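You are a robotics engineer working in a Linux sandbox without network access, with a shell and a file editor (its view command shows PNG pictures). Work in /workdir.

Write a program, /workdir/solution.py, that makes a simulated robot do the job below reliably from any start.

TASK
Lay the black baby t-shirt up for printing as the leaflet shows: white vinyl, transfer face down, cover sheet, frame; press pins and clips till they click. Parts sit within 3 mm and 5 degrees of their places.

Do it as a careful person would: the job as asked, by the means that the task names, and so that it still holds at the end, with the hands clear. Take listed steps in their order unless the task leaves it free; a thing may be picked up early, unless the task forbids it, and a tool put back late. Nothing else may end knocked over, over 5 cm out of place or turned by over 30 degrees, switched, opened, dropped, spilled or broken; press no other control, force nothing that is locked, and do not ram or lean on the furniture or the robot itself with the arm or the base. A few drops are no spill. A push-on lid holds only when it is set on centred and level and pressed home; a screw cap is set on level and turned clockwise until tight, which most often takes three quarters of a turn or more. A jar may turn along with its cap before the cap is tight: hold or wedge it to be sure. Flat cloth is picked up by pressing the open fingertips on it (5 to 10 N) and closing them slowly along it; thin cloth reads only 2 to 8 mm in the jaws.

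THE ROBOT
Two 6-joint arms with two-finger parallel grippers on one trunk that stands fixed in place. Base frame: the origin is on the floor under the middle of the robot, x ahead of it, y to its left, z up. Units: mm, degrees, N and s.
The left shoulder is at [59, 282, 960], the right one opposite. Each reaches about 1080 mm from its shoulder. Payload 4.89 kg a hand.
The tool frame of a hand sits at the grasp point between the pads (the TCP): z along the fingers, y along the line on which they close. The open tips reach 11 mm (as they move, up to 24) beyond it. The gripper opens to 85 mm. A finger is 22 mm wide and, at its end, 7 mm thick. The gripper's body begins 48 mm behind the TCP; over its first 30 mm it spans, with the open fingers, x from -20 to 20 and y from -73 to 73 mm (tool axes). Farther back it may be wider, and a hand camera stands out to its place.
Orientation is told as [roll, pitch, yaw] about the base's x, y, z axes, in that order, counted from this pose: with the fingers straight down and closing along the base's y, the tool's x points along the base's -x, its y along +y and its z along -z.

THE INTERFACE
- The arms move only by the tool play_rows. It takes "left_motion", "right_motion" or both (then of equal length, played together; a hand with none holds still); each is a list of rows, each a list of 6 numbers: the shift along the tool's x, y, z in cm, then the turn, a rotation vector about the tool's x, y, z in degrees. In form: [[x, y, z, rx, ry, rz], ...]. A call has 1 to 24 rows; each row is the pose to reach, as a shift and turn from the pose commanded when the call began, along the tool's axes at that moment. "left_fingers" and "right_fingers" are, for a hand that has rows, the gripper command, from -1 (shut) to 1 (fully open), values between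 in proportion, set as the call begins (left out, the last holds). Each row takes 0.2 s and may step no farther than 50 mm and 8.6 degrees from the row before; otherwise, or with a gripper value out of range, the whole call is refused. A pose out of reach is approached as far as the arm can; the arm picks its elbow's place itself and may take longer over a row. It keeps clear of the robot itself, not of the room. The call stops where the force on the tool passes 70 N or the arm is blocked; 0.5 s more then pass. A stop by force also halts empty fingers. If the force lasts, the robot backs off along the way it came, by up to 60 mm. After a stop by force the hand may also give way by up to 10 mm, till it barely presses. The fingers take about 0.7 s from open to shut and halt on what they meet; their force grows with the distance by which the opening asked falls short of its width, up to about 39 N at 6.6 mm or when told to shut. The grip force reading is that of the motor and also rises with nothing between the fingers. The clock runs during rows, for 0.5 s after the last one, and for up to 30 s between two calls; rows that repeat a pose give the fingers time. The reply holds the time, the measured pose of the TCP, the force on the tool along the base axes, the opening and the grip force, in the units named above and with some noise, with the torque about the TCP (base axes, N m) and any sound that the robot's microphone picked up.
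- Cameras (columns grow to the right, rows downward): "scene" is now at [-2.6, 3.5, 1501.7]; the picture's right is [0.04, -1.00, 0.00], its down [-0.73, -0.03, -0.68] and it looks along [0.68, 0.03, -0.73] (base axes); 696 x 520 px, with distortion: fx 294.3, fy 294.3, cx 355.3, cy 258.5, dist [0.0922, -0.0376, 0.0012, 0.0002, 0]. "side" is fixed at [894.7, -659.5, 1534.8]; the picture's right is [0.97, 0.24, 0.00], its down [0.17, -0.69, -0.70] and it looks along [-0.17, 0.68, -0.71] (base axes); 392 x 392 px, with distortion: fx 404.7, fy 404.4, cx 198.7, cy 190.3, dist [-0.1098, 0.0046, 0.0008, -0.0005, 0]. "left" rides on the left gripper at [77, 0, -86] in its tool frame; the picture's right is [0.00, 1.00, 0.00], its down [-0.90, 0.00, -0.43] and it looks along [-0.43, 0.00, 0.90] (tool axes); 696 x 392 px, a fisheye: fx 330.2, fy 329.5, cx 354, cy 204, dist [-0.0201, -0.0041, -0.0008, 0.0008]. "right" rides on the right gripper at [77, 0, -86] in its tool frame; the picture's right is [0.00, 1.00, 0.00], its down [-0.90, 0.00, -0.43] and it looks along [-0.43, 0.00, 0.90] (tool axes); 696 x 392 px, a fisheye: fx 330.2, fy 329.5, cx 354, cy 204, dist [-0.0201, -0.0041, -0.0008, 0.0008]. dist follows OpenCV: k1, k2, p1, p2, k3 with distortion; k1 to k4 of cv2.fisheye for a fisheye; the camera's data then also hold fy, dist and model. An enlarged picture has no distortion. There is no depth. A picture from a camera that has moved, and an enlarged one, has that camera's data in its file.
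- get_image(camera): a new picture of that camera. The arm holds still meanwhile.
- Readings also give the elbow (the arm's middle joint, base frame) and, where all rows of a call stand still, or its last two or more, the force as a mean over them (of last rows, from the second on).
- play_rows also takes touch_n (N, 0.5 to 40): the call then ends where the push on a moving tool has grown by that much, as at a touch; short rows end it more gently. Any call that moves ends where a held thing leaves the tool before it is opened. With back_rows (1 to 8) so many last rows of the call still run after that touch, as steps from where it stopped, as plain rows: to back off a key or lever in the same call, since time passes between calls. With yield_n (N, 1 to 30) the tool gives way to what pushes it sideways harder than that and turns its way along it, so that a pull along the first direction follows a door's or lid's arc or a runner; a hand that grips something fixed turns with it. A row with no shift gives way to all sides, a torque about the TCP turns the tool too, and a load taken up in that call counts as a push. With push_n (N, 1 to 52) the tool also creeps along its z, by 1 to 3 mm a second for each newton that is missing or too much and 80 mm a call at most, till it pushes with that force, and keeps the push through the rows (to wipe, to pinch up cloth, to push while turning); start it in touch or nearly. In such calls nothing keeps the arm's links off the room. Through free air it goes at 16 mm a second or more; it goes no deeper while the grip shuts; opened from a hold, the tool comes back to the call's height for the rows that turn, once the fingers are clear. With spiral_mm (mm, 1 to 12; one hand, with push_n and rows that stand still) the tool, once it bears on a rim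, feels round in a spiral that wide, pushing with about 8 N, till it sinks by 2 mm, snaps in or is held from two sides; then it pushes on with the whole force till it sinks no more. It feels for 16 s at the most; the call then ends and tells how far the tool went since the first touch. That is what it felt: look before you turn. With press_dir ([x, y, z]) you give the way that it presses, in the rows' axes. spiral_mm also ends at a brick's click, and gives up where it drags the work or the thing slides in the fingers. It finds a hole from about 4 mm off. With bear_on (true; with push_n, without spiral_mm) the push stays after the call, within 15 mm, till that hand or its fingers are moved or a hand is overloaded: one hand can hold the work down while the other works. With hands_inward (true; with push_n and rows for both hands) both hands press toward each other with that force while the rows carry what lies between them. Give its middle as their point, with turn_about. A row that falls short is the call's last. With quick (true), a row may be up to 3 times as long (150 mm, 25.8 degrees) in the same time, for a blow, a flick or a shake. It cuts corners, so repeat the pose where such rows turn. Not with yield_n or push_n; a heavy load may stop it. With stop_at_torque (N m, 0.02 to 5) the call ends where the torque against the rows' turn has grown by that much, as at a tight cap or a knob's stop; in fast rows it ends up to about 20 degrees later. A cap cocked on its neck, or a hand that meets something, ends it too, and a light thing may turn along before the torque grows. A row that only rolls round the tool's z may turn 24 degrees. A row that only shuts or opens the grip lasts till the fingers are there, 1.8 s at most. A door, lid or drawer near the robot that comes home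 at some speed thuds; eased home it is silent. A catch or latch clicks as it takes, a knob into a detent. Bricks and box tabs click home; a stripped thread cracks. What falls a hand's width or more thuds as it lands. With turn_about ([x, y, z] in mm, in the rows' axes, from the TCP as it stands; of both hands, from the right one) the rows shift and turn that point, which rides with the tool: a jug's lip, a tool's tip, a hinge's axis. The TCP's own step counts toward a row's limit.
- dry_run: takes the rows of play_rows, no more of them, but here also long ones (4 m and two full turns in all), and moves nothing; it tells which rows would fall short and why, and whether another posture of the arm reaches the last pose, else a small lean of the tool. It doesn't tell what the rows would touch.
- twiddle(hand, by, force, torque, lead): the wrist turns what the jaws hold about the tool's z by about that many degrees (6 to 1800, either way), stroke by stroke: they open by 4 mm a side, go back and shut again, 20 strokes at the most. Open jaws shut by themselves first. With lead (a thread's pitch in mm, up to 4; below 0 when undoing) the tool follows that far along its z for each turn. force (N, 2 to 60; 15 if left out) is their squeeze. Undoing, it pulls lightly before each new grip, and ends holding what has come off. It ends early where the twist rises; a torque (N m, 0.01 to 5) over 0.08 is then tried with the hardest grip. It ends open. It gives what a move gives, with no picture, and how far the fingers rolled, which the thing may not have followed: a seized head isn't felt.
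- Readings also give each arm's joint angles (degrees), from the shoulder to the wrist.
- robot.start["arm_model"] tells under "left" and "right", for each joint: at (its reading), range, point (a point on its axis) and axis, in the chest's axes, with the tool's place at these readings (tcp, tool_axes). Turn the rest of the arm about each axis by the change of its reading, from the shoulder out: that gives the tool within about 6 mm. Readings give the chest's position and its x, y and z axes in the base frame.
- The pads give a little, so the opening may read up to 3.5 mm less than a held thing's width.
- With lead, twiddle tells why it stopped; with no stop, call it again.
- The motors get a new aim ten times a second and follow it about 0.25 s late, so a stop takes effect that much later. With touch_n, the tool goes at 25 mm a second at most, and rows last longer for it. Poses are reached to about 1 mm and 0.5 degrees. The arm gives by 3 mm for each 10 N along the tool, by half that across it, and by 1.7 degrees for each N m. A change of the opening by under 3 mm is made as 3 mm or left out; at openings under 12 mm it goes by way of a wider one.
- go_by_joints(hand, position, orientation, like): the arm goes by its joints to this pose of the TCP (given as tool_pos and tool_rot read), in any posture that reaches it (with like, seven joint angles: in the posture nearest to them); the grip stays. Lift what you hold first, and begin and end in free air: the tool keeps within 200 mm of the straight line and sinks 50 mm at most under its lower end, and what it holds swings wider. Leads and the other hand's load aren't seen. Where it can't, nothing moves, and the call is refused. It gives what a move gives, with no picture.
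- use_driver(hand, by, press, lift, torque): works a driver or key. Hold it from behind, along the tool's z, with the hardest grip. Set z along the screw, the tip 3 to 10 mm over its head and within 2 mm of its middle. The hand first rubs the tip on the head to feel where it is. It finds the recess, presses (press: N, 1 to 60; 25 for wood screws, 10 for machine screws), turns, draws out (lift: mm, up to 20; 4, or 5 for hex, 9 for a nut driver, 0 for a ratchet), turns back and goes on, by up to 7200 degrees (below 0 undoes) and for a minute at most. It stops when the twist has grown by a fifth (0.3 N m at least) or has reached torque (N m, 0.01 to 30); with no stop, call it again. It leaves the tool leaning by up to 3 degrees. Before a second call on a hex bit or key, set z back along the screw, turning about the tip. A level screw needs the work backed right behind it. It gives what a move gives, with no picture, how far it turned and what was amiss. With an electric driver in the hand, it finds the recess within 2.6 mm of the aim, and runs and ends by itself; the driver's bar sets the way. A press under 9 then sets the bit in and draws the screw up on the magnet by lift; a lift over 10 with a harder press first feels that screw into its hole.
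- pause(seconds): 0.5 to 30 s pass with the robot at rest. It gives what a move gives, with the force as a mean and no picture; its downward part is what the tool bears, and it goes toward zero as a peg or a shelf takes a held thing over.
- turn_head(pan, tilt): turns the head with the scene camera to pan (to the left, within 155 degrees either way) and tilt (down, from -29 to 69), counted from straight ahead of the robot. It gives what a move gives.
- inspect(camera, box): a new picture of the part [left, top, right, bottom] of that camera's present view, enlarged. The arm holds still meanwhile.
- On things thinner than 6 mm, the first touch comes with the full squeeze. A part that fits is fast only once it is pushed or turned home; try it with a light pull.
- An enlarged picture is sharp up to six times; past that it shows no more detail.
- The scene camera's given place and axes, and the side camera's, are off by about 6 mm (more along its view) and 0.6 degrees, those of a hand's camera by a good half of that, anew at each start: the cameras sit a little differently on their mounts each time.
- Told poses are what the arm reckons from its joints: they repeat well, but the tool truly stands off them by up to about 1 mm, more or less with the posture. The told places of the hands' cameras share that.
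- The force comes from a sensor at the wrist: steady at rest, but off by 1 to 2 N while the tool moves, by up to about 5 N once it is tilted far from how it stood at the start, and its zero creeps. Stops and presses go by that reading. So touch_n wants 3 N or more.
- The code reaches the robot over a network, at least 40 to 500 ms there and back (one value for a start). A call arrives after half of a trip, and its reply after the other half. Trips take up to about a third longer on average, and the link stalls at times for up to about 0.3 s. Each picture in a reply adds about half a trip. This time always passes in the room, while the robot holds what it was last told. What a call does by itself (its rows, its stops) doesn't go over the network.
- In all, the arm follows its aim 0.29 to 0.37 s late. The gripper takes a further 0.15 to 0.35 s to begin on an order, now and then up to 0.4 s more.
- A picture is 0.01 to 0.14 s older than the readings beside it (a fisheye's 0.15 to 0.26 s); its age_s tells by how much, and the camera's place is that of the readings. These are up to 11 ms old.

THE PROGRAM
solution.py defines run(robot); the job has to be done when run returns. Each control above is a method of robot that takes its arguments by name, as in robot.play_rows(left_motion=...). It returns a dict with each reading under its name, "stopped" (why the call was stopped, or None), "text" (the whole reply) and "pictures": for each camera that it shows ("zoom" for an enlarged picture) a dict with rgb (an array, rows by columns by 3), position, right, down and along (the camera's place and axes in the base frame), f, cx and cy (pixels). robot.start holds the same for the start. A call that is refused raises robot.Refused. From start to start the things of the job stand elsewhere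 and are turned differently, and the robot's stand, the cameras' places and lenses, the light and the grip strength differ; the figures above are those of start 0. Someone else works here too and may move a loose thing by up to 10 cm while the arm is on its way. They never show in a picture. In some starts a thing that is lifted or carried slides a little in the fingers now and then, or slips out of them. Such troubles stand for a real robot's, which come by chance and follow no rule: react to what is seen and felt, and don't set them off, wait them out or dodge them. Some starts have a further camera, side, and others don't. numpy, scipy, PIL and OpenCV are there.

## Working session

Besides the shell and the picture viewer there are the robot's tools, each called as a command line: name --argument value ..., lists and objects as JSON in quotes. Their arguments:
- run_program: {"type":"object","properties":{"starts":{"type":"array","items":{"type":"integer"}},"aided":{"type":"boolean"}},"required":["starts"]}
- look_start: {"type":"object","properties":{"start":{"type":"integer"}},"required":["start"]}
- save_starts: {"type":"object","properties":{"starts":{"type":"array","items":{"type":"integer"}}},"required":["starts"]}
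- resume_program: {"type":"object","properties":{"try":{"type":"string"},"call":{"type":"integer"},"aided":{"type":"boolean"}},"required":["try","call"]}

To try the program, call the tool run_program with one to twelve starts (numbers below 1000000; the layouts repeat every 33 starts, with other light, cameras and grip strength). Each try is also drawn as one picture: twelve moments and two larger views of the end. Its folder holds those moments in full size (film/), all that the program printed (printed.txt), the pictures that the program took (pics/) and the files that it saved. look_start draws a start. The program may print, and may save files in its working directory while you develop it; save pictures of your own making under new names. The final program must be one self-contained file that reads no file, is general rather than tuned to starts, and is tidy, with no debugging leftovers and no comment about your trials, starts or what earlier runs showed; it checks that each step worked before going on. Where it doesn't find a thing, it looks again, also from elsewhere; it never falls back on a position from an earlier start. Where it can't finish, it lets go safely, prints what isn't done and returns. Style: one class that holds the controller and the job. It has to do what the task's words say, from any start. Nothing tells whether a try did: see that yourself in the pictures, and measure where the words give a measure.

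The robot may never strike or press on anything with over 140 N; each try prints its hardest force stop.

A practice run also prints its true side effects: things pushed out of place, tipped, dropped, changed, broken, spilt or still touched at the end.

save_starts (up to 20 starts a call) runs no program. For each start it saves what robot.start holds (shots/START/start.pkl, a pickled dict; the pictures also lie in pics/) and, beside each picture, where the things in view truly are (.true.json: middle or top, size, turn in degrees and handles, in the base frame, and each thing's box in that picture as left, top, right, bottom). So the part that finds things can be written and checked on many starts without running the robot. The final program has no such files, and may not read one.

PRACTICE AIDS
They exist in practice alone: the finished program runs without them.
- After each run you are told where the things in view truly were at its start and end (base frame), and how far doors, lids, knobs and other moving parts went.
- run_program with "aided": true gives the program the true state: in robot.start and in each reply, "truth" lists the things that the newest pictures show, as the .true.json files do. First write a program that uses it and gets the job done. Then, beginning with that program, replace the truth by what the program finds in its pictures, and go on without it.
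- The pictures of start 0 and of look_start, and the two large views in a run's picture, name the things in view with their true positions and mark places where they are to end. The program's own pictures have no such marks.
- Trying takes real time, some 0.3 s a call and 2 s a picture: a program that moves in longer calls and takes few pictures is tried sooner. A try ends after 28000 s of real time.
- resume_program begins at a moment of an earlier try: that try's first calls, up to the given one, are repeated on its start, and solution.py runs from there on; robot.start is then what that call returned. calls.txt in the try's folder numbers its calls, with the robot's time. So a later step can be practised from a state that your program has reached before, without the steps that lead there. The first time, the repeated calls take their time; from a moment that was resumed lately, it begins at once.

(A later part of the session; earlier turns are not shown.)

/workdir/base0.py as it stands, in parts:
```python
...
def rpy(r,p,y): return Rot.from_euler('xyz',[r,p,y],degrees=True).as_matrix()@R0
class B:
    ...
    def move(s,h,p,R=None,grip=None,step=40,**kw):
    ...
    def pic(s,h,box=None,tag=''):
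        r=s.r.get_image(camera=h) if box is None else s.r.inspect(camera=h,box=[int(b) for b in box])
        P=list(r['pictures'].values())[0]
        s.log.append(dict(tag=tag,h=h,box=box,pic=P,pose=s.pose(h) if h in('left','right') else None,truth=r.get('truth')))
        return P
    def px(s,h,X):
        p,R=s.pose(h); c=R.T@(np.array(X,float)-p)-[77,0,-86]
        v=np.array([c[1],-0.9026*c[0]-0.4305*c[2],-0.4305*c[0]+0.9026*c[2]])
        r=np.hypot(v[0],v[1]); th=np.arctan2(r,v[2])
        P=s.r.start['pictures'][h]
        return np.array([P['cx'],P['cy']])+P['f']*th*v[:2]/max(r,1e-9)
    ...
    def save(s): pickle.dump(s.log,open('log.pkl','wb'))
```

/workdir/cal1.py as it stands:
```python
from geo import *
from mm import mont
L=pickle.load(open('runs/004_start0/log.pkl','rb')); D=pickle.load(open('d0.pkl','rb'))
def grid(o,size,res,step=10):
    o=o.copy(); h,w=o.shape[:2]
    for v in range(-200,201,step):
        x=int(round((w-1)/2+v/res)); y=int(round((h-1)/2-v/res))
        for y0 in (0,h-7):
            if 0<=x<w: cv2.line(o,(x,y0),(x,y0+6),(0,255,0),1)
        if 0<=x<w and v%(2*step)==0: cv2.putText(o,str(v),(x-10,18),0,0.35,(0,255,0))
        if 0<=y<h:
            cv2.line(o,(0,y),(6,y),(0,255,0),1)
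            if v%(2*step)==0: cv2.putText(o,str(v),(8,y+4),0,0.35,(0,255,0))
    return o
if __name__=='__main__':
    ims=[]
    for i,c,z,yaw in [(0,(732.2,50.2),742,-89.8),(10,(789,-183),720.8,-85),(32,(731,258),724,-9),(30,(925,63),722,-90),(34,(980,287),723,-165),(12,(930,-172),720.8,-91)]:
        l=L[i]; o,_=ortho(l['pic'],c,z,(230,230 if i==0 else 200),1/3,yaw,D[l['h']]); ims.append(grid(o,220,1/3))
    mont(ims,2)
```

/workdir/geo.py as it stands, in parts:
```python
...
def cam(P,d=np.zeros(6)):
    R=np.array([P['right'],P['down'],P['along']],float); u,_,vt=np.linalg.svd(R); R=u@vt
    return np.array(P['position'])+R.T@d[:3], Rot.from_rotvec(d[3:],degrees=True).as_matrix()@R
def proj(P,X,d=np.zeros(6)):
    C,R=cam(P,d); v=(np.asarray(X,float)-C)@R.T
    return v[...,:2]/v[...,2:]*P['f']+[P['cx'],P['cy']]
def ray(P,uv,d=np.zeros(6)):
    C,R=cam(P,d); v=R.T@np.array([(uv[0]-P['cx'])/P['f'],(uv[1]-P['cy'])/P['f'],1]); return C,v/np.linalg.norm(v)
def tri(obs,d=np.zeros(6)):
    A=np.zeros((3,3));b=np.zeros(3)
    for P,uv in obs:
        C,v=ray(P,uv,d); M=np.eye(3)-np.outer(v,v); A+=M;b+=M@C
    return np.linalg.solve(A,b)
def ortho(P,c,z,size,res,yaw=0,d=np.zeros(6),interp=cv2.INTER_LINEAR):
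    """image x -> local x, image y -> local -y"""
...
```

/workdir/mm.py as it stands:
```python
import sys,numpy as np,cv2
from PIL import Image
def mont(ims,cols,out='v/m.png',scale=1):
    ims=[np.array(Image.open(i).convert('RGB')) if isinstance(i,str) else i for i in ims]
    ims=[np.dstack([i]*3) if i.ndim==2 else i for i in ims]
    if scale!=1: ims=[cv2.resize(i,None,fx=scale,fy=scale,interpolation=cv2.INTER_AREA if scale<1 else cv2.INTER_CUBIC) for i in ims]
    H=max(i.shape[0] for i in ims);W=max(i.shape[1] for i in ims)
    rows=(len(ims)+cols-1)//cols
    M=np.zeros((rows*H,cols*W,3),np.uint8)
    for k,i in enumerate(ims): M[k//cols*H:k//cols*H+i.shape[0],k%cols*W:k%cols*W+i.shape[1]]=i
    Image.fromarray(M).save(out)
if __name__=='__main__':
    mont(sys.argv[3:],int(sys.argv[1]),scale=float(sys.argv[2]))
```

View /workdir/v/m.png

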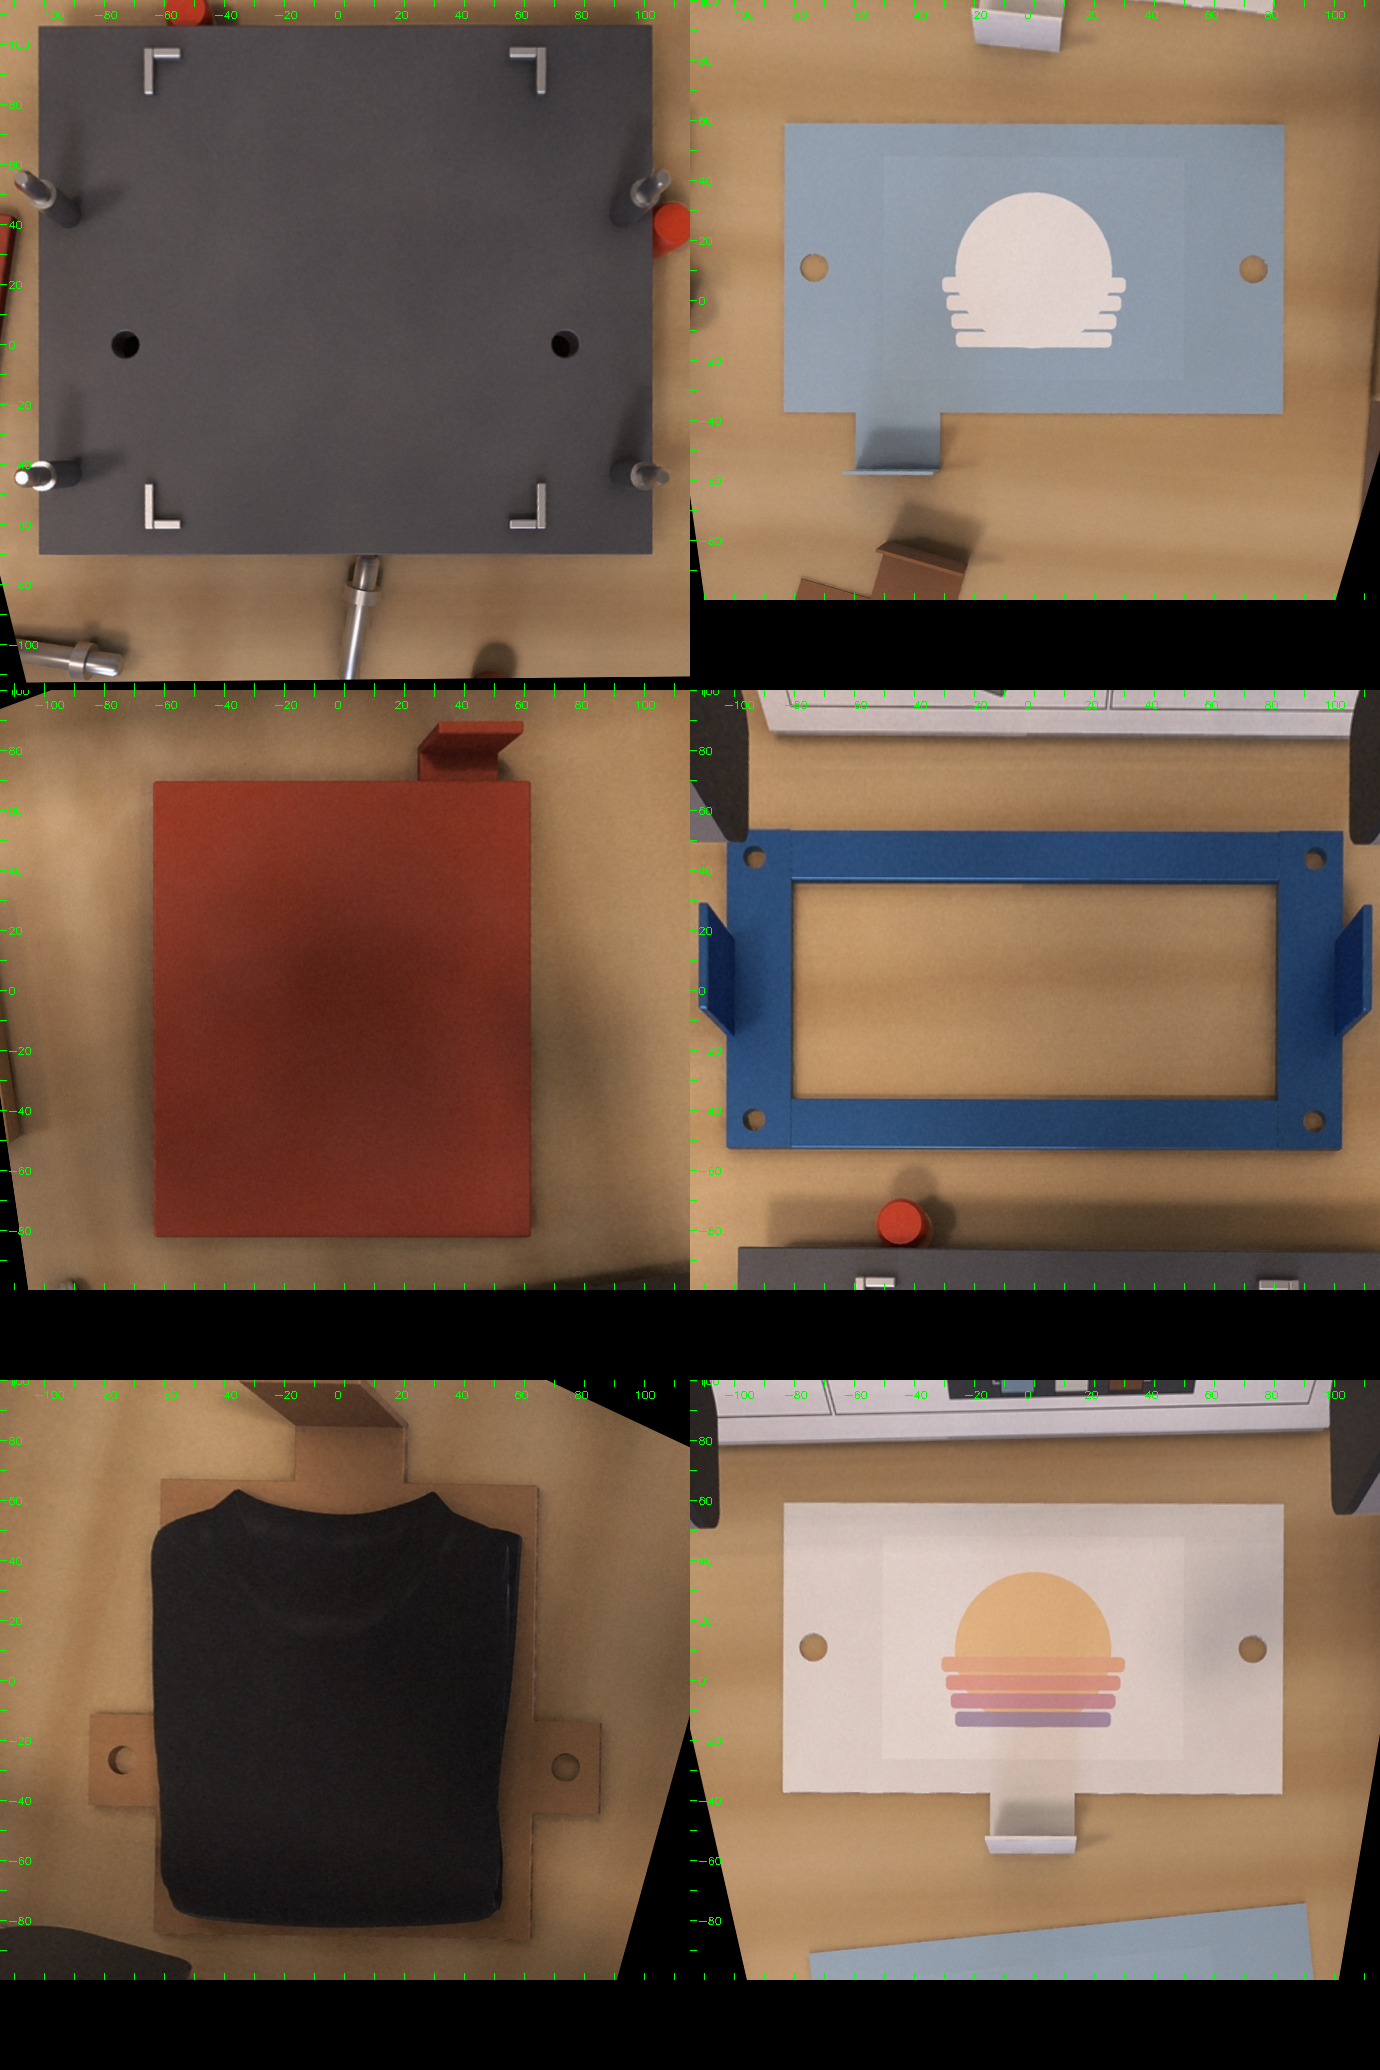

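```bash
cd /workdir; cat base0.py > solution.py; cat >> solution.py <<'E'
def look(b,h,X,dist,yaw,pitch,roll=0,half=120,off=-15,tag=''):
    R=rpy(roll,pitch,0); R=Rot.from_euler('z',yaw,degrees=True).as_matrix()@R
    a=np.radians(25.5+off); dirn=R@np.array([-np.sin(a),0,np.cos(a)])
    p=np.array(X)-dirn*dist-R@np.array([77,0,-86.])
    b.move(h,p,R); b.r.pause(seconds=0.5)
    u,v=b.px(h,X); w=min(330*np.arctan(half/dist),u,696-u); hh=min(w,v,392-v)
    b.pic(h,[u-w,v-hh,u+w,v+hh],tag)
def run(robot):
    b=B(robot)
    def show(t,r): print('  T',t,r['right_tool_pos'],r['right_tool_rot'],r['right_wrist_force'],r['right_width'],r['right_grip_force'],r['time']); b.last={**b.last,**r}
    b.move('right',[720,-100,950],rpy(0,0,0),grip=1)
    b.move('right',[760,0,900],rpy(0,0,30),grip=1)
    for i in range(3): show('pause',robot.pause(seconds=0.5))
    for i in range(3): show('zero',robot.play_rows(right_motion=[[0]*6]*2))
    for d in [.03,.03,.03,.03,-.03,-.03,-.03,-.03,.1,.1,-.1,-.1]: show(('x',d),robot.play_rows(right_motion=[[d,0,0,0,0,0]]*2))
    for d in [.05,.05,-.05,-.05,2,-2]: show(('z',d),robot.play_rows(right_motion=[[0,0,d,0,0,0]]*2))
    for g in [0,-0.5,-0.7,-0.8,-1,1]: show(('g',g),robot.play_rows(right_motion=[[0]*6],right_fingers=g))
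    look(b,'right',[732,50,750],230,0,-50,half=120,off=0,tag='platen side')
    look(b,'right',[689,-42,760],170,0,-45,half=35,off=0,tag='post')
    b.move('right',[700,-50,900],rpy(0,0,0))
    look(b,'right',[732,-42,750],170,90,-40,half=75,off=0,tag='post')
    b.move('right',[700,-50,900],rpy(0,0,0))
    b.move('right',[650,-120,960],rpy(0,0,90),grip=-0.5)
    b.move('right',[650,-120,960],rpy(0,0,0),grip=-0.5)
    b.move('left',[650,200,1000],rpy(0,0,-90))
    look(b,'left',[620,-120,1020],300,-90,-64.5,half=130,off=-0,tag='grip')
    b.move('right',[650,-120,960],rpy(0,0,-90))
    b.pic('left',[230,80,480,330],'grip')
    b.pic('right',[174,130,534,392],'fingers24')
    b.move('right',[650,-120,960],rpy(0,0,-90),grip=-1); robot.pause(seconds=1)
    b.pic('right',[254,200,454,392],'fingers0')
    b.move('left',[600,300,1050],rpy(0,0,-90)); b.move('left',[600,300,1050],rpy(0,0,0))
    b.pic('left',[0,0,696,392],'room')
    b.move('right',[750,-150,1050],rpy(0,0,0),grip=1)
    b.pic('right',[0,0,696,392],'room')
    for box in ([100,100,300,300],[250,100,450,320],[420,100,640,320]): b.pic('scene',box,'scene')
    b.save()
E
```

```text
(no output)
```

run_program --starts '[0]'

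```text
start 0: the program ran to its end; ended at 96 s after 63 calls; force stops 0; side effects: none; picture: runs/005_start0/film.png
truly, at the start (base frame, mm): silicone pad middle [731.0, 258.0, 732.0], turned -9.0 degrees; black baby t-shirt middle [980.0, 287.0, 735.0], turned -165.0 degrees; white vinyl sheet middle [789.0, -183.0, 729.0], turned -85.0 degrees; sunrise transfer card middle [930.0, -172.0, 729.0], turned -91.0 degrees; brown cover sheet middle [636.0, -187.0, 729.0], turned 79.0 degrees; hold-down frame middle [925.0, 63.0, 732.0], turned -90.0 degrees; register pin middle [636.0, 46.0, 726.0], turned 170.0 degrees; register pin middle [624.0, 153.0, 726.0], turned 83.0 degrees; push clip middle [774.0, -61.0, 729.0], turned 2.0 degrees; push clip middle [609.0, -1.0, 729.0], turned 150.0 degrees; push clip middle [594.0, 103.0, 729.0], turned -92.0 degrees; push clip middle [846.0, 104.0, 729.0], turned 1.0 degrees; pin block middle [600.0, 265.0, 727.0], turned -90.0 degrees; microfibre cloth middle [732.0, 602.0, 903.0], its own corners [[608.0, 472.0, 903.0], [852.0, 476.0, 904.0], [850.0, 723.0, 903.0], [607.0, 719.0, 904.0]], 100% lying open; sponge middle [910.0, 490.0, 916.0]
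truly, at the end (base frame, mm): silicone pad middle [731.0, 258.0, 732.0], turned -9.0 degrees; black baby t-shirt middle [980.0, 287.0, 735.0], turned -165.0 degrees; white vinyl sheet middle [789.0, -183.0, 729.0], turned -85.0 degrees; sunrise transfer card middle [930.0, -172.0, 729.0], turned -91.0 degrees; brown cover sheet middle [636.0, -187.0, 729.0], turned 79.0 degrees; hold-down frame middle [925.0, 63.0, 732.0], turned -90.0 degrees; register pin middle [636.0, 46.0, 726.0], turned 170.0 degrees; register pin middle [624.0, 153.0, 726.0], turned 83.0 degrees; push clip middle [774.0, -61.0, 729.0], turned 2.0 degrees; push clip middle [609.0, -1.0, 729.0], turned 150.0 degrees; push clip middle [594.0, 103.0, 729.0], turned -92.0 degrees; push clip middle [846.0, 104.0, 729.0], turned 1.0 degrees; pin block middle [600.0, 265.0, 727.0], turned -90.0 degrees; grooved post middle [850.0, -382.0, 802.0], turned -90.0 degrees; microfibre cloth middle [732.0, 602.0, 903.0], its own corners [[608.0, 472.0, 903.0], [852.0, 476.0, 904.0], [850.0, 723.0, 903.0], [607.0, 719.0, 904.0]], 100% lying open; grooved post middle [912.0, -382.0, 802.0], turned -90.0 degrees
.4] [0.2, -0.1, 30.0] [0.0, 0.2, 0.2] 85.2 0.1 26.5
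  T ('z', 0.05) [759.6, -0.2, 899.8] [0.2, -0.1, 30.0] [0.2, 0.4, 0.4] 85.2 0.0 27.8
  T ('z', 0.05) [759.6, -0.2, 899.8] [0.2, -0.1, 30.0] [0.1, 0.3, 0.3] 85.2 0.0 29.0
  T ('z', -0.05) [759.6, -0.2, 899.8] [0.2, -0.1, 30.0] [0.2, 0.2, 0.4] 85.2 0.0 30.3
  T ('z', -0.05) [759.5, -0.2, 900.8] [0.2, -0.1, 30.0] [0.1, 0.2, -0.1] 85.2 0.1 31.5
  T ('z', 2) [760.0, -0.4, 880.5] [0.2, 0.0, 30.0] [-0.1, -0.3, 0.2] 85.2 0.0 32.8
  T ('z', -2) [760.1, 0.3, 900.4] [0.2, -0.1, 30.0] [0.0, -0.1, -0.3] 85.2 0.1 34.0
  T ('g', 0) [760.1, 0.3, 900.3] [0.2, -0.1, 30.0] [0.1, -0.2, 0.0] 43.2 0.0 36.3
  T ('g', -0.5) [760.1, 0.3, 900.3] [0.2, -0.1, 30.0] [-0.2, -0.1, -0.4] 21.1 0.1 38.0
  T ('g', -0.7) [760.1, 0.3, 900.3] [0.2, -0.1, 30.0] [0.0, -0.1, -0.2] 13.2 0.1 39.4
  T ('g', -0.8) [760.1, 0.3, 900.3] [0.2, -0.1, 30.0] [-0.1, -0.1, -0.1] 8.4 0.1 40.7
  T ('g', -1) [760.1, 0.3, 900.3] [0.2, -0.1, 30.0] [0.1, -0.1, -0.2] 0.0 28.1 42.2
  T ('g', 1) [760.1, 0.3, 900.3] [0.2, -0.1, 30.0] [-0.2, 0.0, -0.3] 85.2 0.0 44.0
right [624.7  50.  811.3] -> [624.3, 50.0, 811.0] [-0.3, -50.1, 0.2] [-0.1, -0.9, -1.4] 85.2 None 46.7 []
right [644.  -42.  810.4] -> [644.3, -42.4, 810.2] [-0.2, -44.9, 0.1] [-0.2, -0.4, -0.9] 85.2 None 49.9 []
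right [700 -50 900] -> [700.5, -50.5, 900.7] [0.2, 0.1, 0.1] [0.4, -0.3, -0.3] 85.2 None 53.6 []
right [732.  -82.4 804.1] -> [731.8, -82.1, 804.1] [-0.5, -40.1, 90.2] [-0.5, -1.0, 1.0] 85.2 None 57.2 []
right [700 -50 900] -> [700.3, -50.2, 899.6] [-0.2, 0.3, 0.2] [0.1, -0.2, 0.2] 85.2 None 62.3 []
right [ 650 -120  960] -> [649.5, -119.9, 959.8] [-0.2, 0.2, 90.0] [0.5, -0.5, -0.1] 21.6 None 65.8 []
right [ 650 -120  960] -> [649.8, -119.6, 960.1] [0.0, 0.1, 0.0] [0.4, -0.2, 0.4] 21.6 None 69.3 []
left [ 650  200 1000] -> [650.3, 200.3, 1000.1] [0.2, 0.2, -89.9] [0.0, 0.2, 1.0] 85.2 None 72.7 []
left [ 620.    69.2 1052.5] -> [619.5, 69.7, 1052.9] [-0.5, -64.8, -89.6] [0.9, 2.4, 1.6] 85.2 None 75.5 []
right [ 650 -120  960] -> [650.5, -119.9, 960.2] [-0.1, 0.1, -90.2] [0.2, -0.1, 0.3] 21.6 None 80.5 []
right [ 650 -120  960] -> [650.5, -119.9, 960.2] [-0.1, 0.1, -90.2] [0.1, 0.0, 0.1] 0.0 None 83.0 []
left [ 600  300 1050] -> [600.5, 299.4, 1050.8] [0.0, 0.0, -90.2] [1.1, -0.5, 1.2] 85.2 None 87.8 []
left [ 600  300 1050] -> [599.7, 299.7, 1050.0] [0.2, -0.1, 0.0] [0.7, 0.0, 0.3] 85.2 None 91.3 []
right [ 750 -150 1050] -> [750.0, -149.8, 1050.2] [0.3, -0.4, 0.1] [0.0, 0.2, 0.7] 85.2 None 95.0 []
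```

```bash
cd /workdir; grep -E "  T" runs/005_start0/printed.txt | cut -c1-130; python3 - <<'E'
import pickle
from mm import mont
L=pickle.load(open('runs/005_start0/log.pkl','rb'))
print([(i,l['h'][0],l['tag'],round(l['pic']['f'])) for i,l in enumerate(L)])
mont([l['pic']['rgb'] for l in L[:9]],3,'v/m.png',0.75)
E
```

```text
  T pause [759.7, 0.3, 900.2] [0.2, -0.1, 30.0] [0.2, -0.1, 0.0] 85.2 0.1 5.4
  T pause [759.7, 0.3, 900.2] [0.2, -0.1, 30.0] [0.0, -0.4, 0.1] 85.2 0.0 6.6
  T pause [759.7, 0.3, 900.2] [0.2, -0.1, 30.0] [0.1, -0.3, 0.1] 85.2 0.0 7.8
  T zero [759.7, 0.3, 900.2] [0.2, -0.1, 30.0] [0.1, -0.2, 0.0] 85.2 0.1 9.0
  T zero [759.7, 0.3, 900.2] [0.2, -0.1, 30.0] [0.2, 0.0, 0.0] 85.2 0.0 10.3
  T zero [759.7, 0.3, 900.2] [0.2, -0.1, 30.0] [0.2, -0.1, 0.0] 85.2 0.1 11.5
  T ('x', 0.03) [759.7, 0.3, 900.2] [0.2, -0.1, 30.0] [0.1, -0.1, -0.2] 85.2 0.1 12.8
  T ('x', 0.03) [759.7, 0.3, 900.2] [0.2, -0.1, 30.0] [0.3, -0.3, 0.1] 85.2 0.1 14.0
  T ('x', 0.03) [759.7, 0.3, 900.2] [0.2, -0.1, 30.0] [0.2, -0.2, 0.2] 85.2 0.1 15.3
  T ('x', 0.03) [758.6, -0.6, 900.5] [0.2, -0.1, 30.0] [0.4, -0.2, 0.5] 85.2 0.1 16.5
  T ('x', -0.03) [758.5, -0.5, 900.4] [0.2, -0.1, 30.0] [0.0, -0.1, 0.2] 85.2 0.1 17.8
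  T ('x', -0.03) [759.6, -0.5, 900.5] [0.2, -0.1, 30.0] [-0.4, 0.4, 0.4] 85.2 0.1 19.0
  T ('x', -0.03) [759.6, -0.4, 900.5] [0.2, -0.1, 30.0] [-0.2, 0.3, 0.4] 85.2 0.0 20.3
  T ('x', -0.03) [759.6, -0.4, 900.5] [0.2, -0.1, 30.0] [-0.1, 0.2, 0.4] 85.2 0.1 21.5
  T ('x', 0.1) [759.6, -0.4, 900.5] [0.2, -0.1, 30.0] [-0.2, 0.4, 0.4] 85.2 0.1 22.8
  T ('x', 0.1) [758.4, -0.2, 900.7] [0.2, -0.1, 30.0] [0.0, 0.6, 0.3] 85.2 0.1 24.0
  T ('x', -0.1) [758.4, -0.3, 900.6] [0.2, -0.1, 30.0] [0.0, 0.4, 0.4] 85.2 0.1 25.3
  T ('x', -0.1) [759.5, -0.3, 900.4] [0.2, -0.1, 30.0] [0.0, 0.2, 0.2] 85.2 0.1 26.5
  T ('z', 0.05) [759.6, -0.2, 899.8] [0.2, -0.1, 30.0] [0.2, 0.4, 0.4] 85.2 0.0 27.8
  T ('z', 0.05) [759.6, -0.2, 899.8] [0.2, -0.1, 30.0] [0.1, 0.3, 0.3] 85.2 0.0 29.0
  T ('z', -0.05) [759.6, -0.2, 899.8] [0.2, -0.1, 30.0] [0.2, 0.2, 0.4] 85.2 0.0 30.3
  T ('z', -0.05) [759.5, -0.2, 900.8] [0.2, -0.1, 30.0] [0.1, 0.2, -0.1] 85.2 0.1 31.5
  T ('z', 2) [760.0, -0.4, 880.5] [0.2, 0.0, 30.0] [-0.1, -0.3, 0.2] 85.2 0.0 32.8
  T ('z', -2) [760.1, 0.3, 900.4] [0.2, -0.1, 30.0] [0.0, -0.1, -0.3] 85.2 0.1 34.0
  T ('g', 0) [760.1, 0.3, 900.3] [0.2, -0.1, 30.0] [0.1, -0.2, 0.0] 43.2 0.0 36.3
  T ('g', -0.5) [760.1, 0.3, 900.3] [0.2, -0.1, 30.0] [-0.2, -0.1, -0.4] 21.1 0.1 38.0
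  T ('g', -0.7) [760.1, 0.3, 900.3] [0.2, -0.1, 30.0] [0.0, -0.1, -0.2] 13.2 0.1 39.4
  T ('g', -0.8) [760.1, 0.3, 900.3] [0.2, -0.1, 30.0] [-0.1, -0.1, -0.1] 8.4 0.1 40.7
  T ('g', -1) [760.1, 0.3, 900.3] [0.2, -0.1, 30.0] [0.1, -0.1, -0.2] 0.0 28.1 42.2
  T ('g', 1) [760.1, 0.3, 900.3] [0.2, -0.1, 30.0] [-0.2, 0.0, -0.3] 85.2 0.0 44.0
[(0, 'r', 'platen side', 598), (1, 'r', 'post', 1661), (2, 'r', 'post', 731), (3, 'l', 'grip', 745), (4, 'l', 'grip', 821), (5, 'r', 'fingers24', 488), (6, 'r', 'fingers0', 972), (7, 'l', 'room', 162), (8, 'r', 'room', 162), (9, 's', 'scene', 776), (10, 's', 'scene', 703), (11, 's', 'scene', 706)]
```

View /workdir/v/m.png

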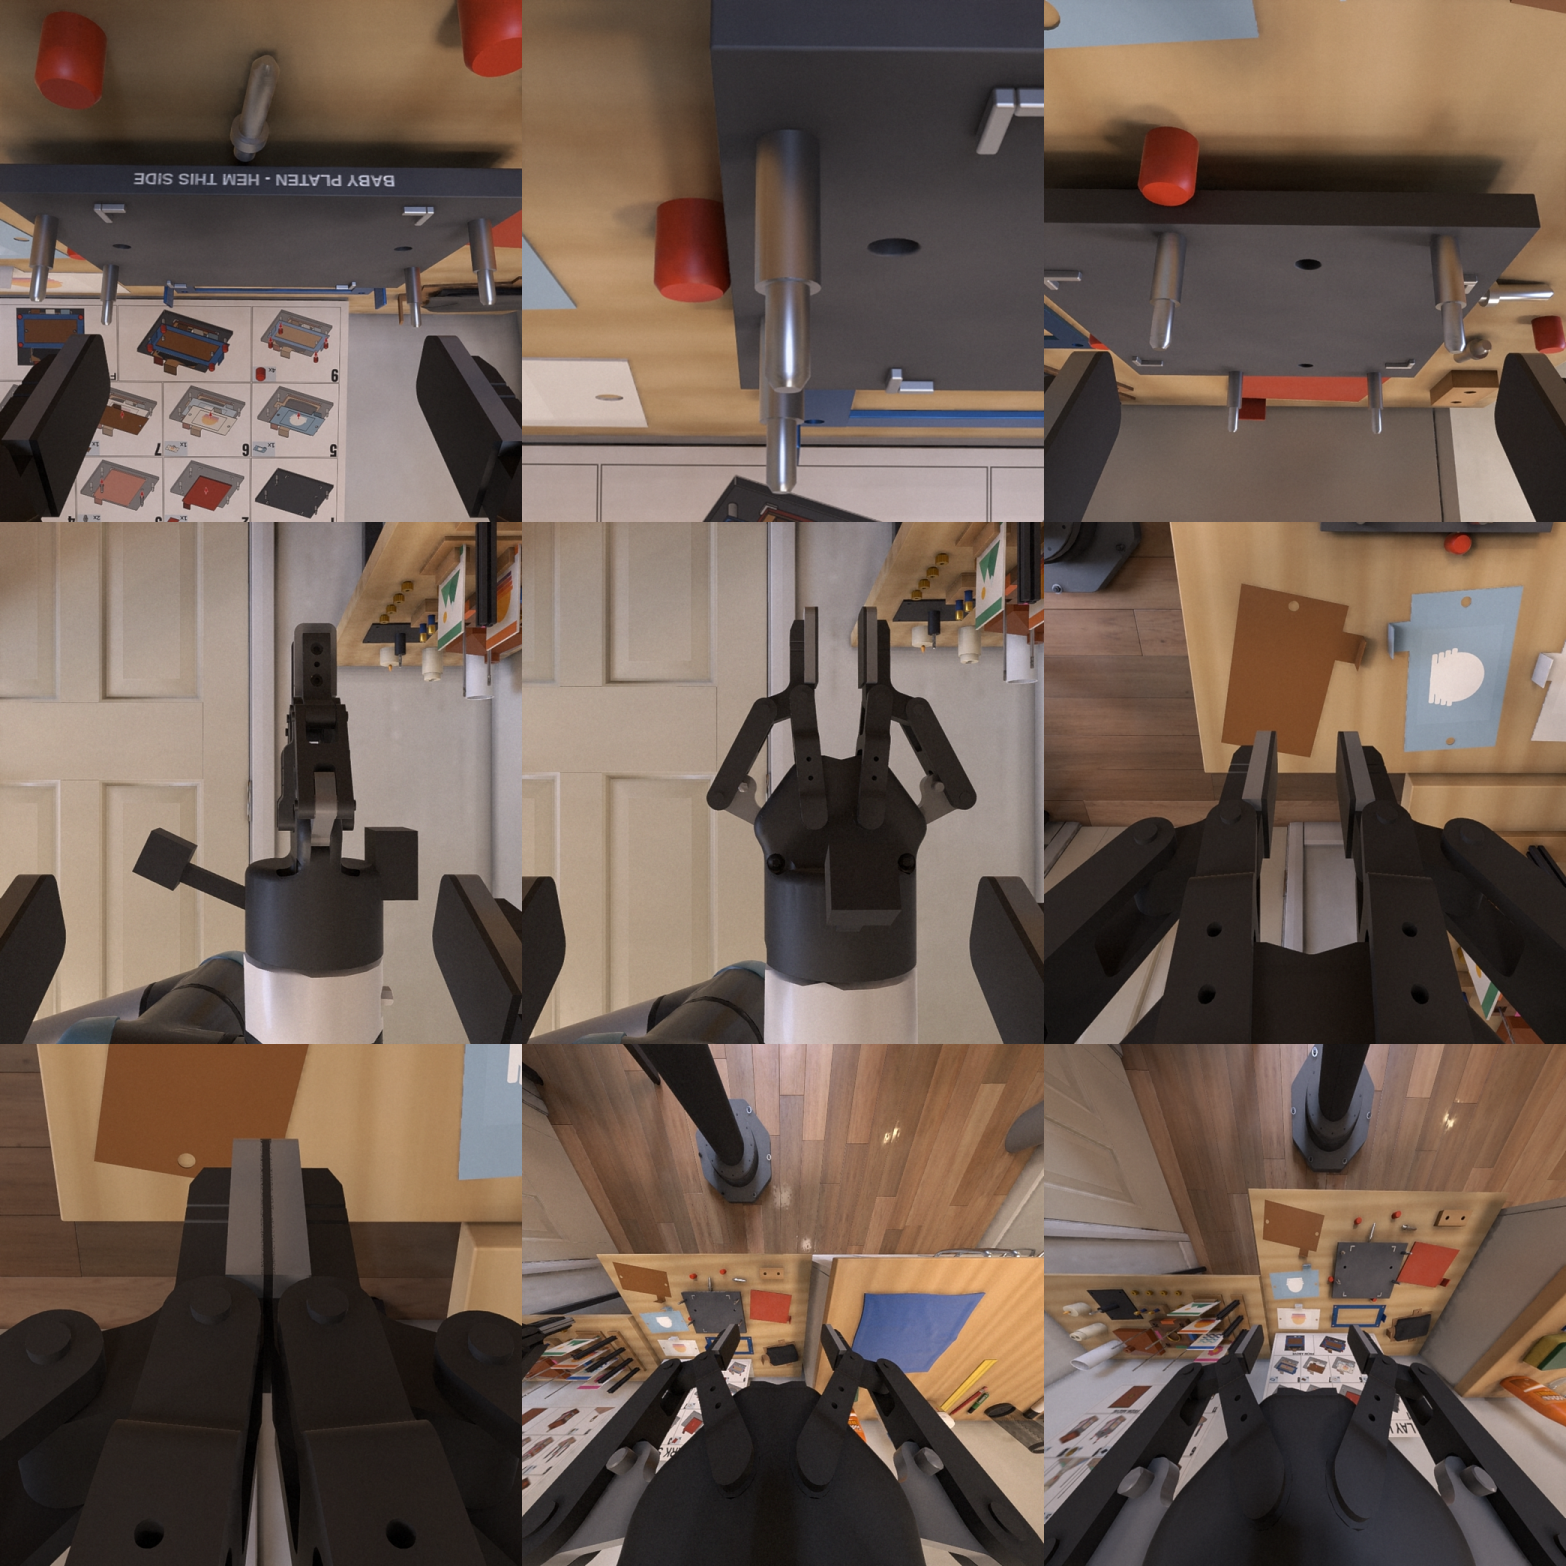

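```bash
cd /workdir; cat >> geo.py <<'E'
def plane(P,c,ex,ey,size,res,d=np.zeros(6)):
    w,h=size
    xs=(np.arange(int(w/res))-(int(w/res)-1)/2)*res; ys=-(np.arange(int(h/res))-(int(h/res)-1)/2)*res
    gx,gy=np.meshgrid(xs,ys); X=np.array(c,float)+gx[...,None]*np.array(ex)+gy[...,None]*np.array(ey)
    uv=proj(P,X,d).astype(np.float32)
    return cv2.remap(P['rgb'],uv[...,0],uv[...,1],cv2.INTER_LINEAR)
E
python3 - <<'E'
from geo import *
from mm import mont
from cal1 import grid,D
L4=pickle.load(open('runs/004_start0/log.pkl','rb'));L=pickle.load(open('runs/005_start0/log.pkl','rb'))
d=D['right']; ims=[]
ims.append(grid(plane(L[1]['pic'],[689.4,-42,742],[0,1,0],[0,0,1],(60,84),1/6,d),0,1/6,5))
ims.append(grid(plane(L[2]['pic'],[774,-61,742],[1,0,0],[0,0,1],(60,84),1/6,d),0,1/6,5))
a=np.radians(83); ax=np.array([np.cos(a),np.sin(a),0]); ax=ax*np.cos(np.radians(5))+[0,0,-np.sin(np.radians(5))]
ims.append(grid(plane(L4[16]['pic'],[624,153,726],np.cross(ax,[0,0,1]),ax,(60,84),1/6,d),0,1/6,5))
ims.append(grid(plane(L[0]['pic'],[662,-20,742],[0,1,0],[0,0,1],(60,84),1/6,d),0,1/6,5))
mont(ims,4)
# room
pl,pr=L[7]['pic'],L[8]['pic']
def hit(P,uv,z):
    C,v=ray(P,uv); return (C+v*(z-C[2])/v[2]).round()
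def m(u,v,k): return ((u-522*k)/.75,(v-1044)/.75)
print('table FR',hit(pr,m(1250,1189,2),720),'FL',hit(pr,m(1505,1193,2),720),'side table',hit(pr,m(1262,1275,2),730))
print('cab corner',tri([(pl,m(829,1259,1)),(pr,m(1545,1203,2))]))
ims=[grid(ortho(pr,(850,0),720,(800,1100),1.6,0,d)[0],0,1.6,50),grid(ortho(pl,(850,400),901,(800,1100),1.6,0)[0],0,1.6,50),grid(ortho(L[11]['pic'],(950,-450),720,(800,1100),1.6,0)[0],0,1.6,50)]
mont(ims,3,'v/m2.png')
import json,glob
seen=set()
for s in range(20):
  st=pickle.load(open(f'shots/{s}/start.pkl','rb')); T=[t for f in glob.glob(f'shots/{s}/pics/*.true.json') for t in json.load(open(f))['things']]
  b=[t for t in T if t['name']=='pin block'][0]['centre']; off=np.array(b)-[600,265,727]
  for t in T:
    if t['name'].split()[-1] in('post','panel','bottle','leaflet') :
        k=(t['name'],tuple(np.array(t['centre'])-off),tuple(t.get('size',())))
        if k not in seen: seen.add(k); print(k[0],np.array(k[1]),k[2],t.get('foot_top_z'))
for l in L4:
  for t in l['truth'] or []:
    k=t['name']
    if k not in seen: seen.add(k); print(k,t['centre'],t.get('size'),t.get('foot_top_z'),t.get('tilt'))
E
```

```text
table FR [ 541. -290.  720.] FL [547. 379. 720.] side table [ 760. -290.  730.]
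cab corner [566.6831089  439.35435075 756.30006557]
grooved post [ 850. -382.  802.] (16.0, 16.0, 105.0) [750.0, 855.0]
grooved post [ 912. -382.  802.] (16.0, 16.0, 105.0) [750.0, 855.0]
mountain panel [ 849. -485.  795.] (86.0, 3.0, 99.0) [746.0, 845.0]
small spray bottle [1050.  520. 1012.] (99.0, 52.0, 225.0) [900.0, 1125.0]
silicone pad [731.0, 258.0, 732.0] [124.0, 163.0, 24.0] [720.0, 744.0] 0
black baby t-shirt [980.0, 287.0, 735.0] [168.0, 171.0, 30.0] [720.0, 750.0] 0
white vinyl sheet [789.0, -183.0, 729.0] [166.0, 116.0, 19.0] [720.0, 739.0] 0
sunrise transfer card [930.0, -172.0, 729.0] [166.0, 116.0, 19.0] [720.0, 739.0] 0
brown cover sheet [636.0, -187.0, 729.0] [166.0, 116.0, 19.0] [720.0, 739.0] 0
hold-down frame [925.0, 63.0, 732.0] [202.0, 104.0, 24.0] [720.0, 744.0] 0
register pin [636.0, 46.0, 726.0] [13.0, 13.0, 47.0] [717.0, 734.0] 95
push clip [774.0, -61.0, 729.0] [16.0, 16.0, 18.0] [720.0, 738.0] 0
pin block [600.0, 265.0, 727.0] [80.0, 36.0, 14.0] [720.0, 734.0] 0
leaflet [1076.0, -60.0, 865.0] [420.0, 136.0, 290.0] [720.0, 1010.0] 0
microfibre cloth [732.0, 602.0, 903.0] None None None
sponge [910.0, 490.0, 916.0] None None None
grooved post [850.0, -382.0, 802.0] [16.0, 16.0, 105.0] [750.0, 855.0] 0
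peg board [943.0, -382.0, 757.0] [40.0, 236.0, 35.0] [740.0, 775.0] 0
mountain panel [849.0, -485.0, 795.0] [86.0, 3.0, 99.0] [746.0, 845.0] 1
small spray bottle [1050.0, 520.0, 1012.0] [99.0, 52.0, 225.0] [900.0, 1125.0] 0
small spray bottle trigger [1050.0, 551.0, 1080.0] None None None
```

View /workdir/v/m.png

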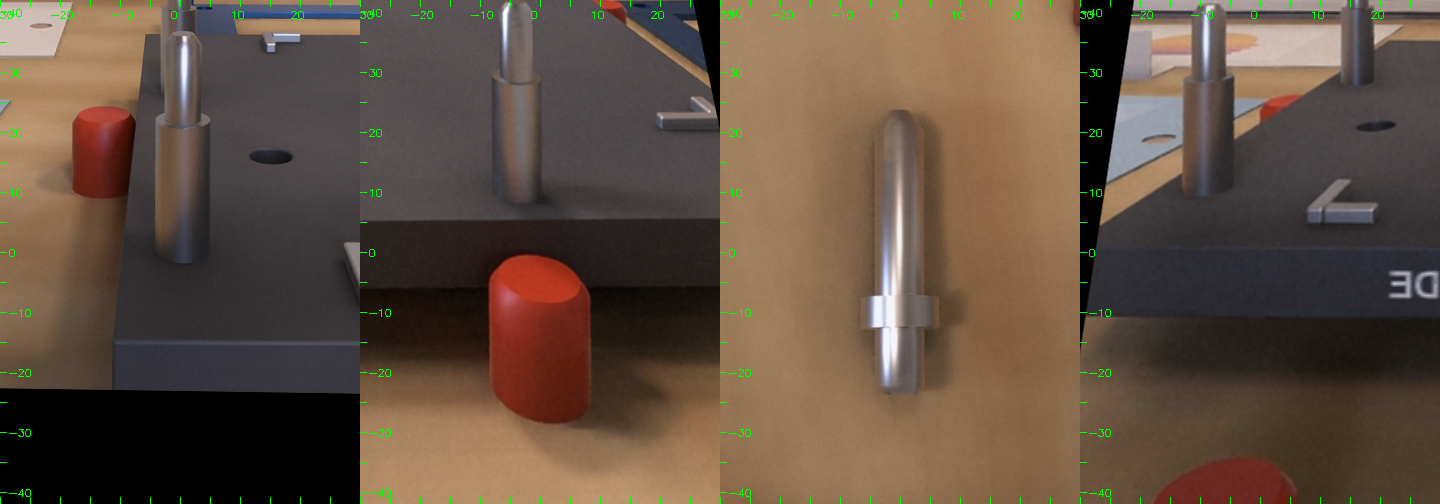

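View /workdir/v/m2.png

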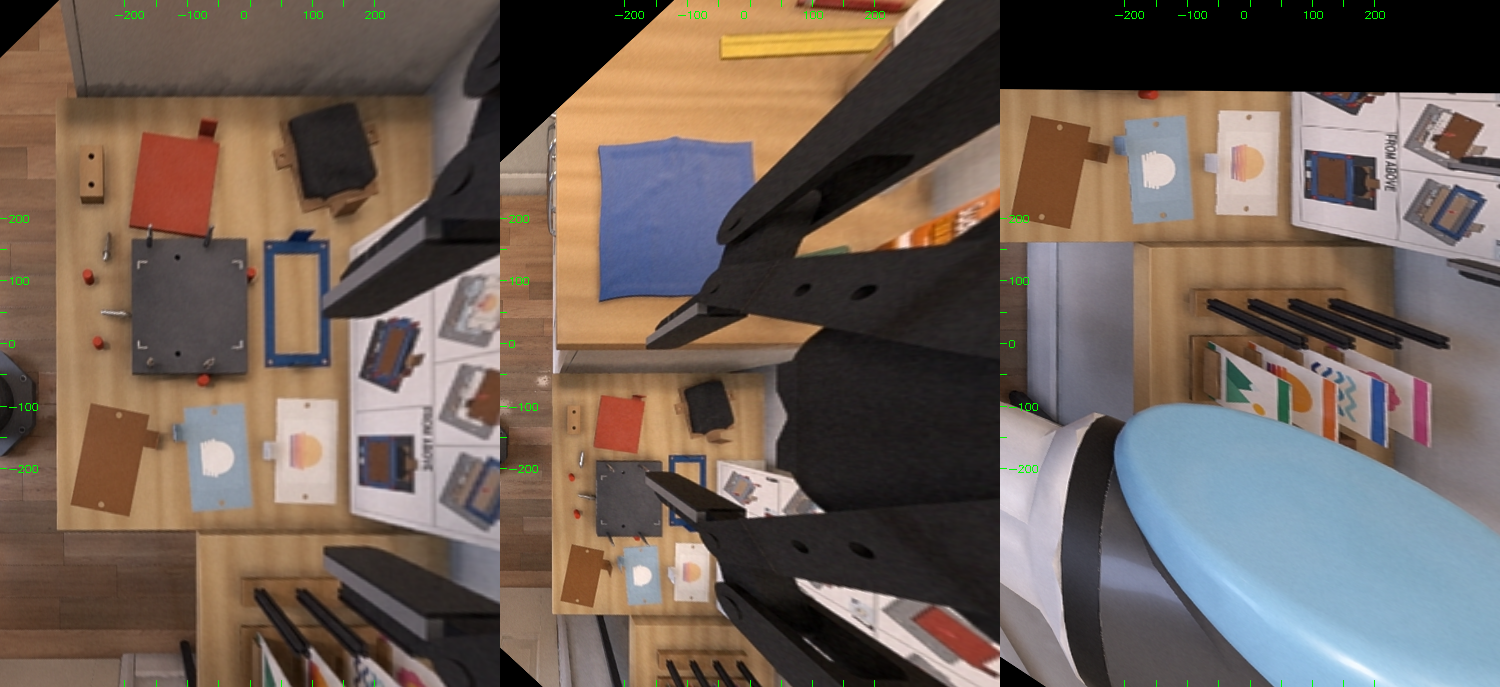

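```bash
cd /workdir; cat > col.py <<'E'
import pickle,json,glob,numpy as np,cv2
from geo import cam
def fproj(P,X):
    C,R=cam(P); v=(np.asarray(X,float)-C)@R.T; r=np.hypot(v[...,0],v[...,1]); th=np.arctan2(r,v[...,2]); k=P['dist']
    td=th*(1+k[0]*th**2+k[1]*th**4+k[2]*th**6+k[3]*th**8)
    return v[...,:2]*(td/r)[...,None]*[P['f'],P['fy']]+[P['cx'],P['cy']]
def feat(c):
    c=np.log(np.asarray(c,float)+4); return np.stack([c[...,0]-c[...,1],c[...,2]-c[...,1],c.mean(-1)],-1)
if __name__=='__main__':
  S={}
  for s in range(20):
    st=pickle.load(open(f'shots/{s}/start.pkl','rb'))
    b=[t for f in glob.glob(f'shots/{s}/pics/*.true.json') for t in json.load(open(f))['things'] if t['name']=='pin block'][0]['centre']; off=np.array(b)-[600,265,727]
    for h in('left','right'):
        P=st['pictures'][h]; T=json.load(open(f'shots/{s}/pics/000_{h}.true.json'))['things']
        def samp(X):
            uv=fproj(P,X).round().astype(int); ok=(uv[:,0]>30)&(uv[:,0]<666)&(uv[:,1]>0)&(uv[:,1]<390)
            ok&=~((uv[:,1]>245)&(abs(abs(uv[:,0]-354)-170)<80))
            return P['rgb'][uv[ok,1],uv[ok,0]] if ok.mean()>.6 else None
        g=np.array([[x,y,720] for x in range(545,680,10) for y in range(-80,390,10)])+off
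        tc=samp(g)
        if tc is None: continue
        t0=np.median(feat(tc),0); S.setdefault('table abs',[]).append(t0); S.setdefault('table rgb',[]).append(np.median(tc,0))
        S.setdefault('table p10',[]).append(np.percentile(feat(tc)-t0,15,axis=0));S.setdefault('table p90',[]).append(np.percentile(feat(tc)-t0,85,axis=0))
        c=samp(np.array([[x,y,742] for x in range(730,790,10) for y in range(10,80,10)])+off)
        if c is not None: S.setdefault('platen',[]).append(np.median(feat(c),0)-t0)
        for t in T:
            n=t['name']
            loc={'silicone pad':[[0,0,5],[30,30,5],[-30,-30,5]],'black baby t-shirt':[[0,0,12],[20,-30,12],[-20,-30,12]],'white vinyl sheet':[[55,10,0],[-55,10,0],[55,40,0]],'sunrise transfer card':[[55,10,0],[-55,10,0],[55,40,0]],'brown cover sheet':[[55,10,0],[-55,10,0],[0,10,0]],'hold-down frame':[[90,25,3],[-90,25,3],[0,44,3],[0,-44,3]],'push clip':[[0,0,12]],'pin block':[[0,0,14]],'register pin':[[0,0,7],[0,0,9],[0,0,5]]}.get(n)
            if loc is None: continue
            a=np.radians(t['yaw']); X=np.array([[t['centre'][0]+x*np.cos(a)-y*np.sin(a),t['centre'][1]+x*np.sin(a)+y*np.cos(a),720+z] for x,y,z in loc])
            c=samp(X)
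            if c is not None: S.setdefault(n,[]).append(np.median(feat(c),0)-t0)
  for k,v in S.items(): print(f'{k:24s}',len(v),*[np.percentile(v,q,axis=0).round(2) for q in(3,50,97)])
E
python3 col.py
```

```text
table abs                40 [ 0.18 -0.42  4.53] [ 0.24 -0.35  4.71] [ 0.33 -0.29  4.9 ]
table rgb                40 [115.92  92.    64.  ] [146. 111.  77.] [182.66 136.49  94.66]
table p10                40 [-0.05 -0.07 -0.41] [-0.03 -0.04 -0.31] [-0.02 -0.03 -0.2 ]
table p90                40 [0.03 0.03 0.09] [0.04 0.04 0.11] [0.08 0.06 0.25]
silicone pad             34 [ 0.58 -0.04 -0.55] [ 0.6   0.01 -0.4 ] [ 0.65  0.03 -0.31]
black baby t-shirt       24 [-0.24  0.3  -1.25] [-0.17  0.33 -1.08] [-0.11  0.38 -0.79]
white vinyl sheet        34 [-0.36  0.34 -0.04] [-0.33  0.4   0.23] [-0.3   0.44  0.37]
brown cover sheet        40 [ 0.18 -0.37 -0.67] [ 0.22 -0.22 -0.46] [ 0.27 -0.1  -0.35]
register pin             75 [-0.23  0.02 -0.61] [-0.1   0.21 -0.18] [0.03 0.35 0.55]
push clip                143 [ 0.34 -0.35 -1.19] [ 0.83 -0.11 -0.49] [ 0.93  0.16 -0.13]
pin block                37 [ 0.02 -0.07 -0.05] [ 0.05 -0.04  0.05] [ 0.06 -0.02  0.11]
sunrise transfer card    26 [-0.18  0.2   0.21] [-0.16  0.28  0.41] [-0.14  0.31  0.71]
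platen                   17 [-0.2   0.32 -0.57] [-0.18  0.35 -0.5 ] [-0.16  0.36 -0.41]
hold-down frame          3 [-0.8   0.63 -0.7 ] [-0.61  0.77 -0.65] [-0.39  0.78 -0.58]
```

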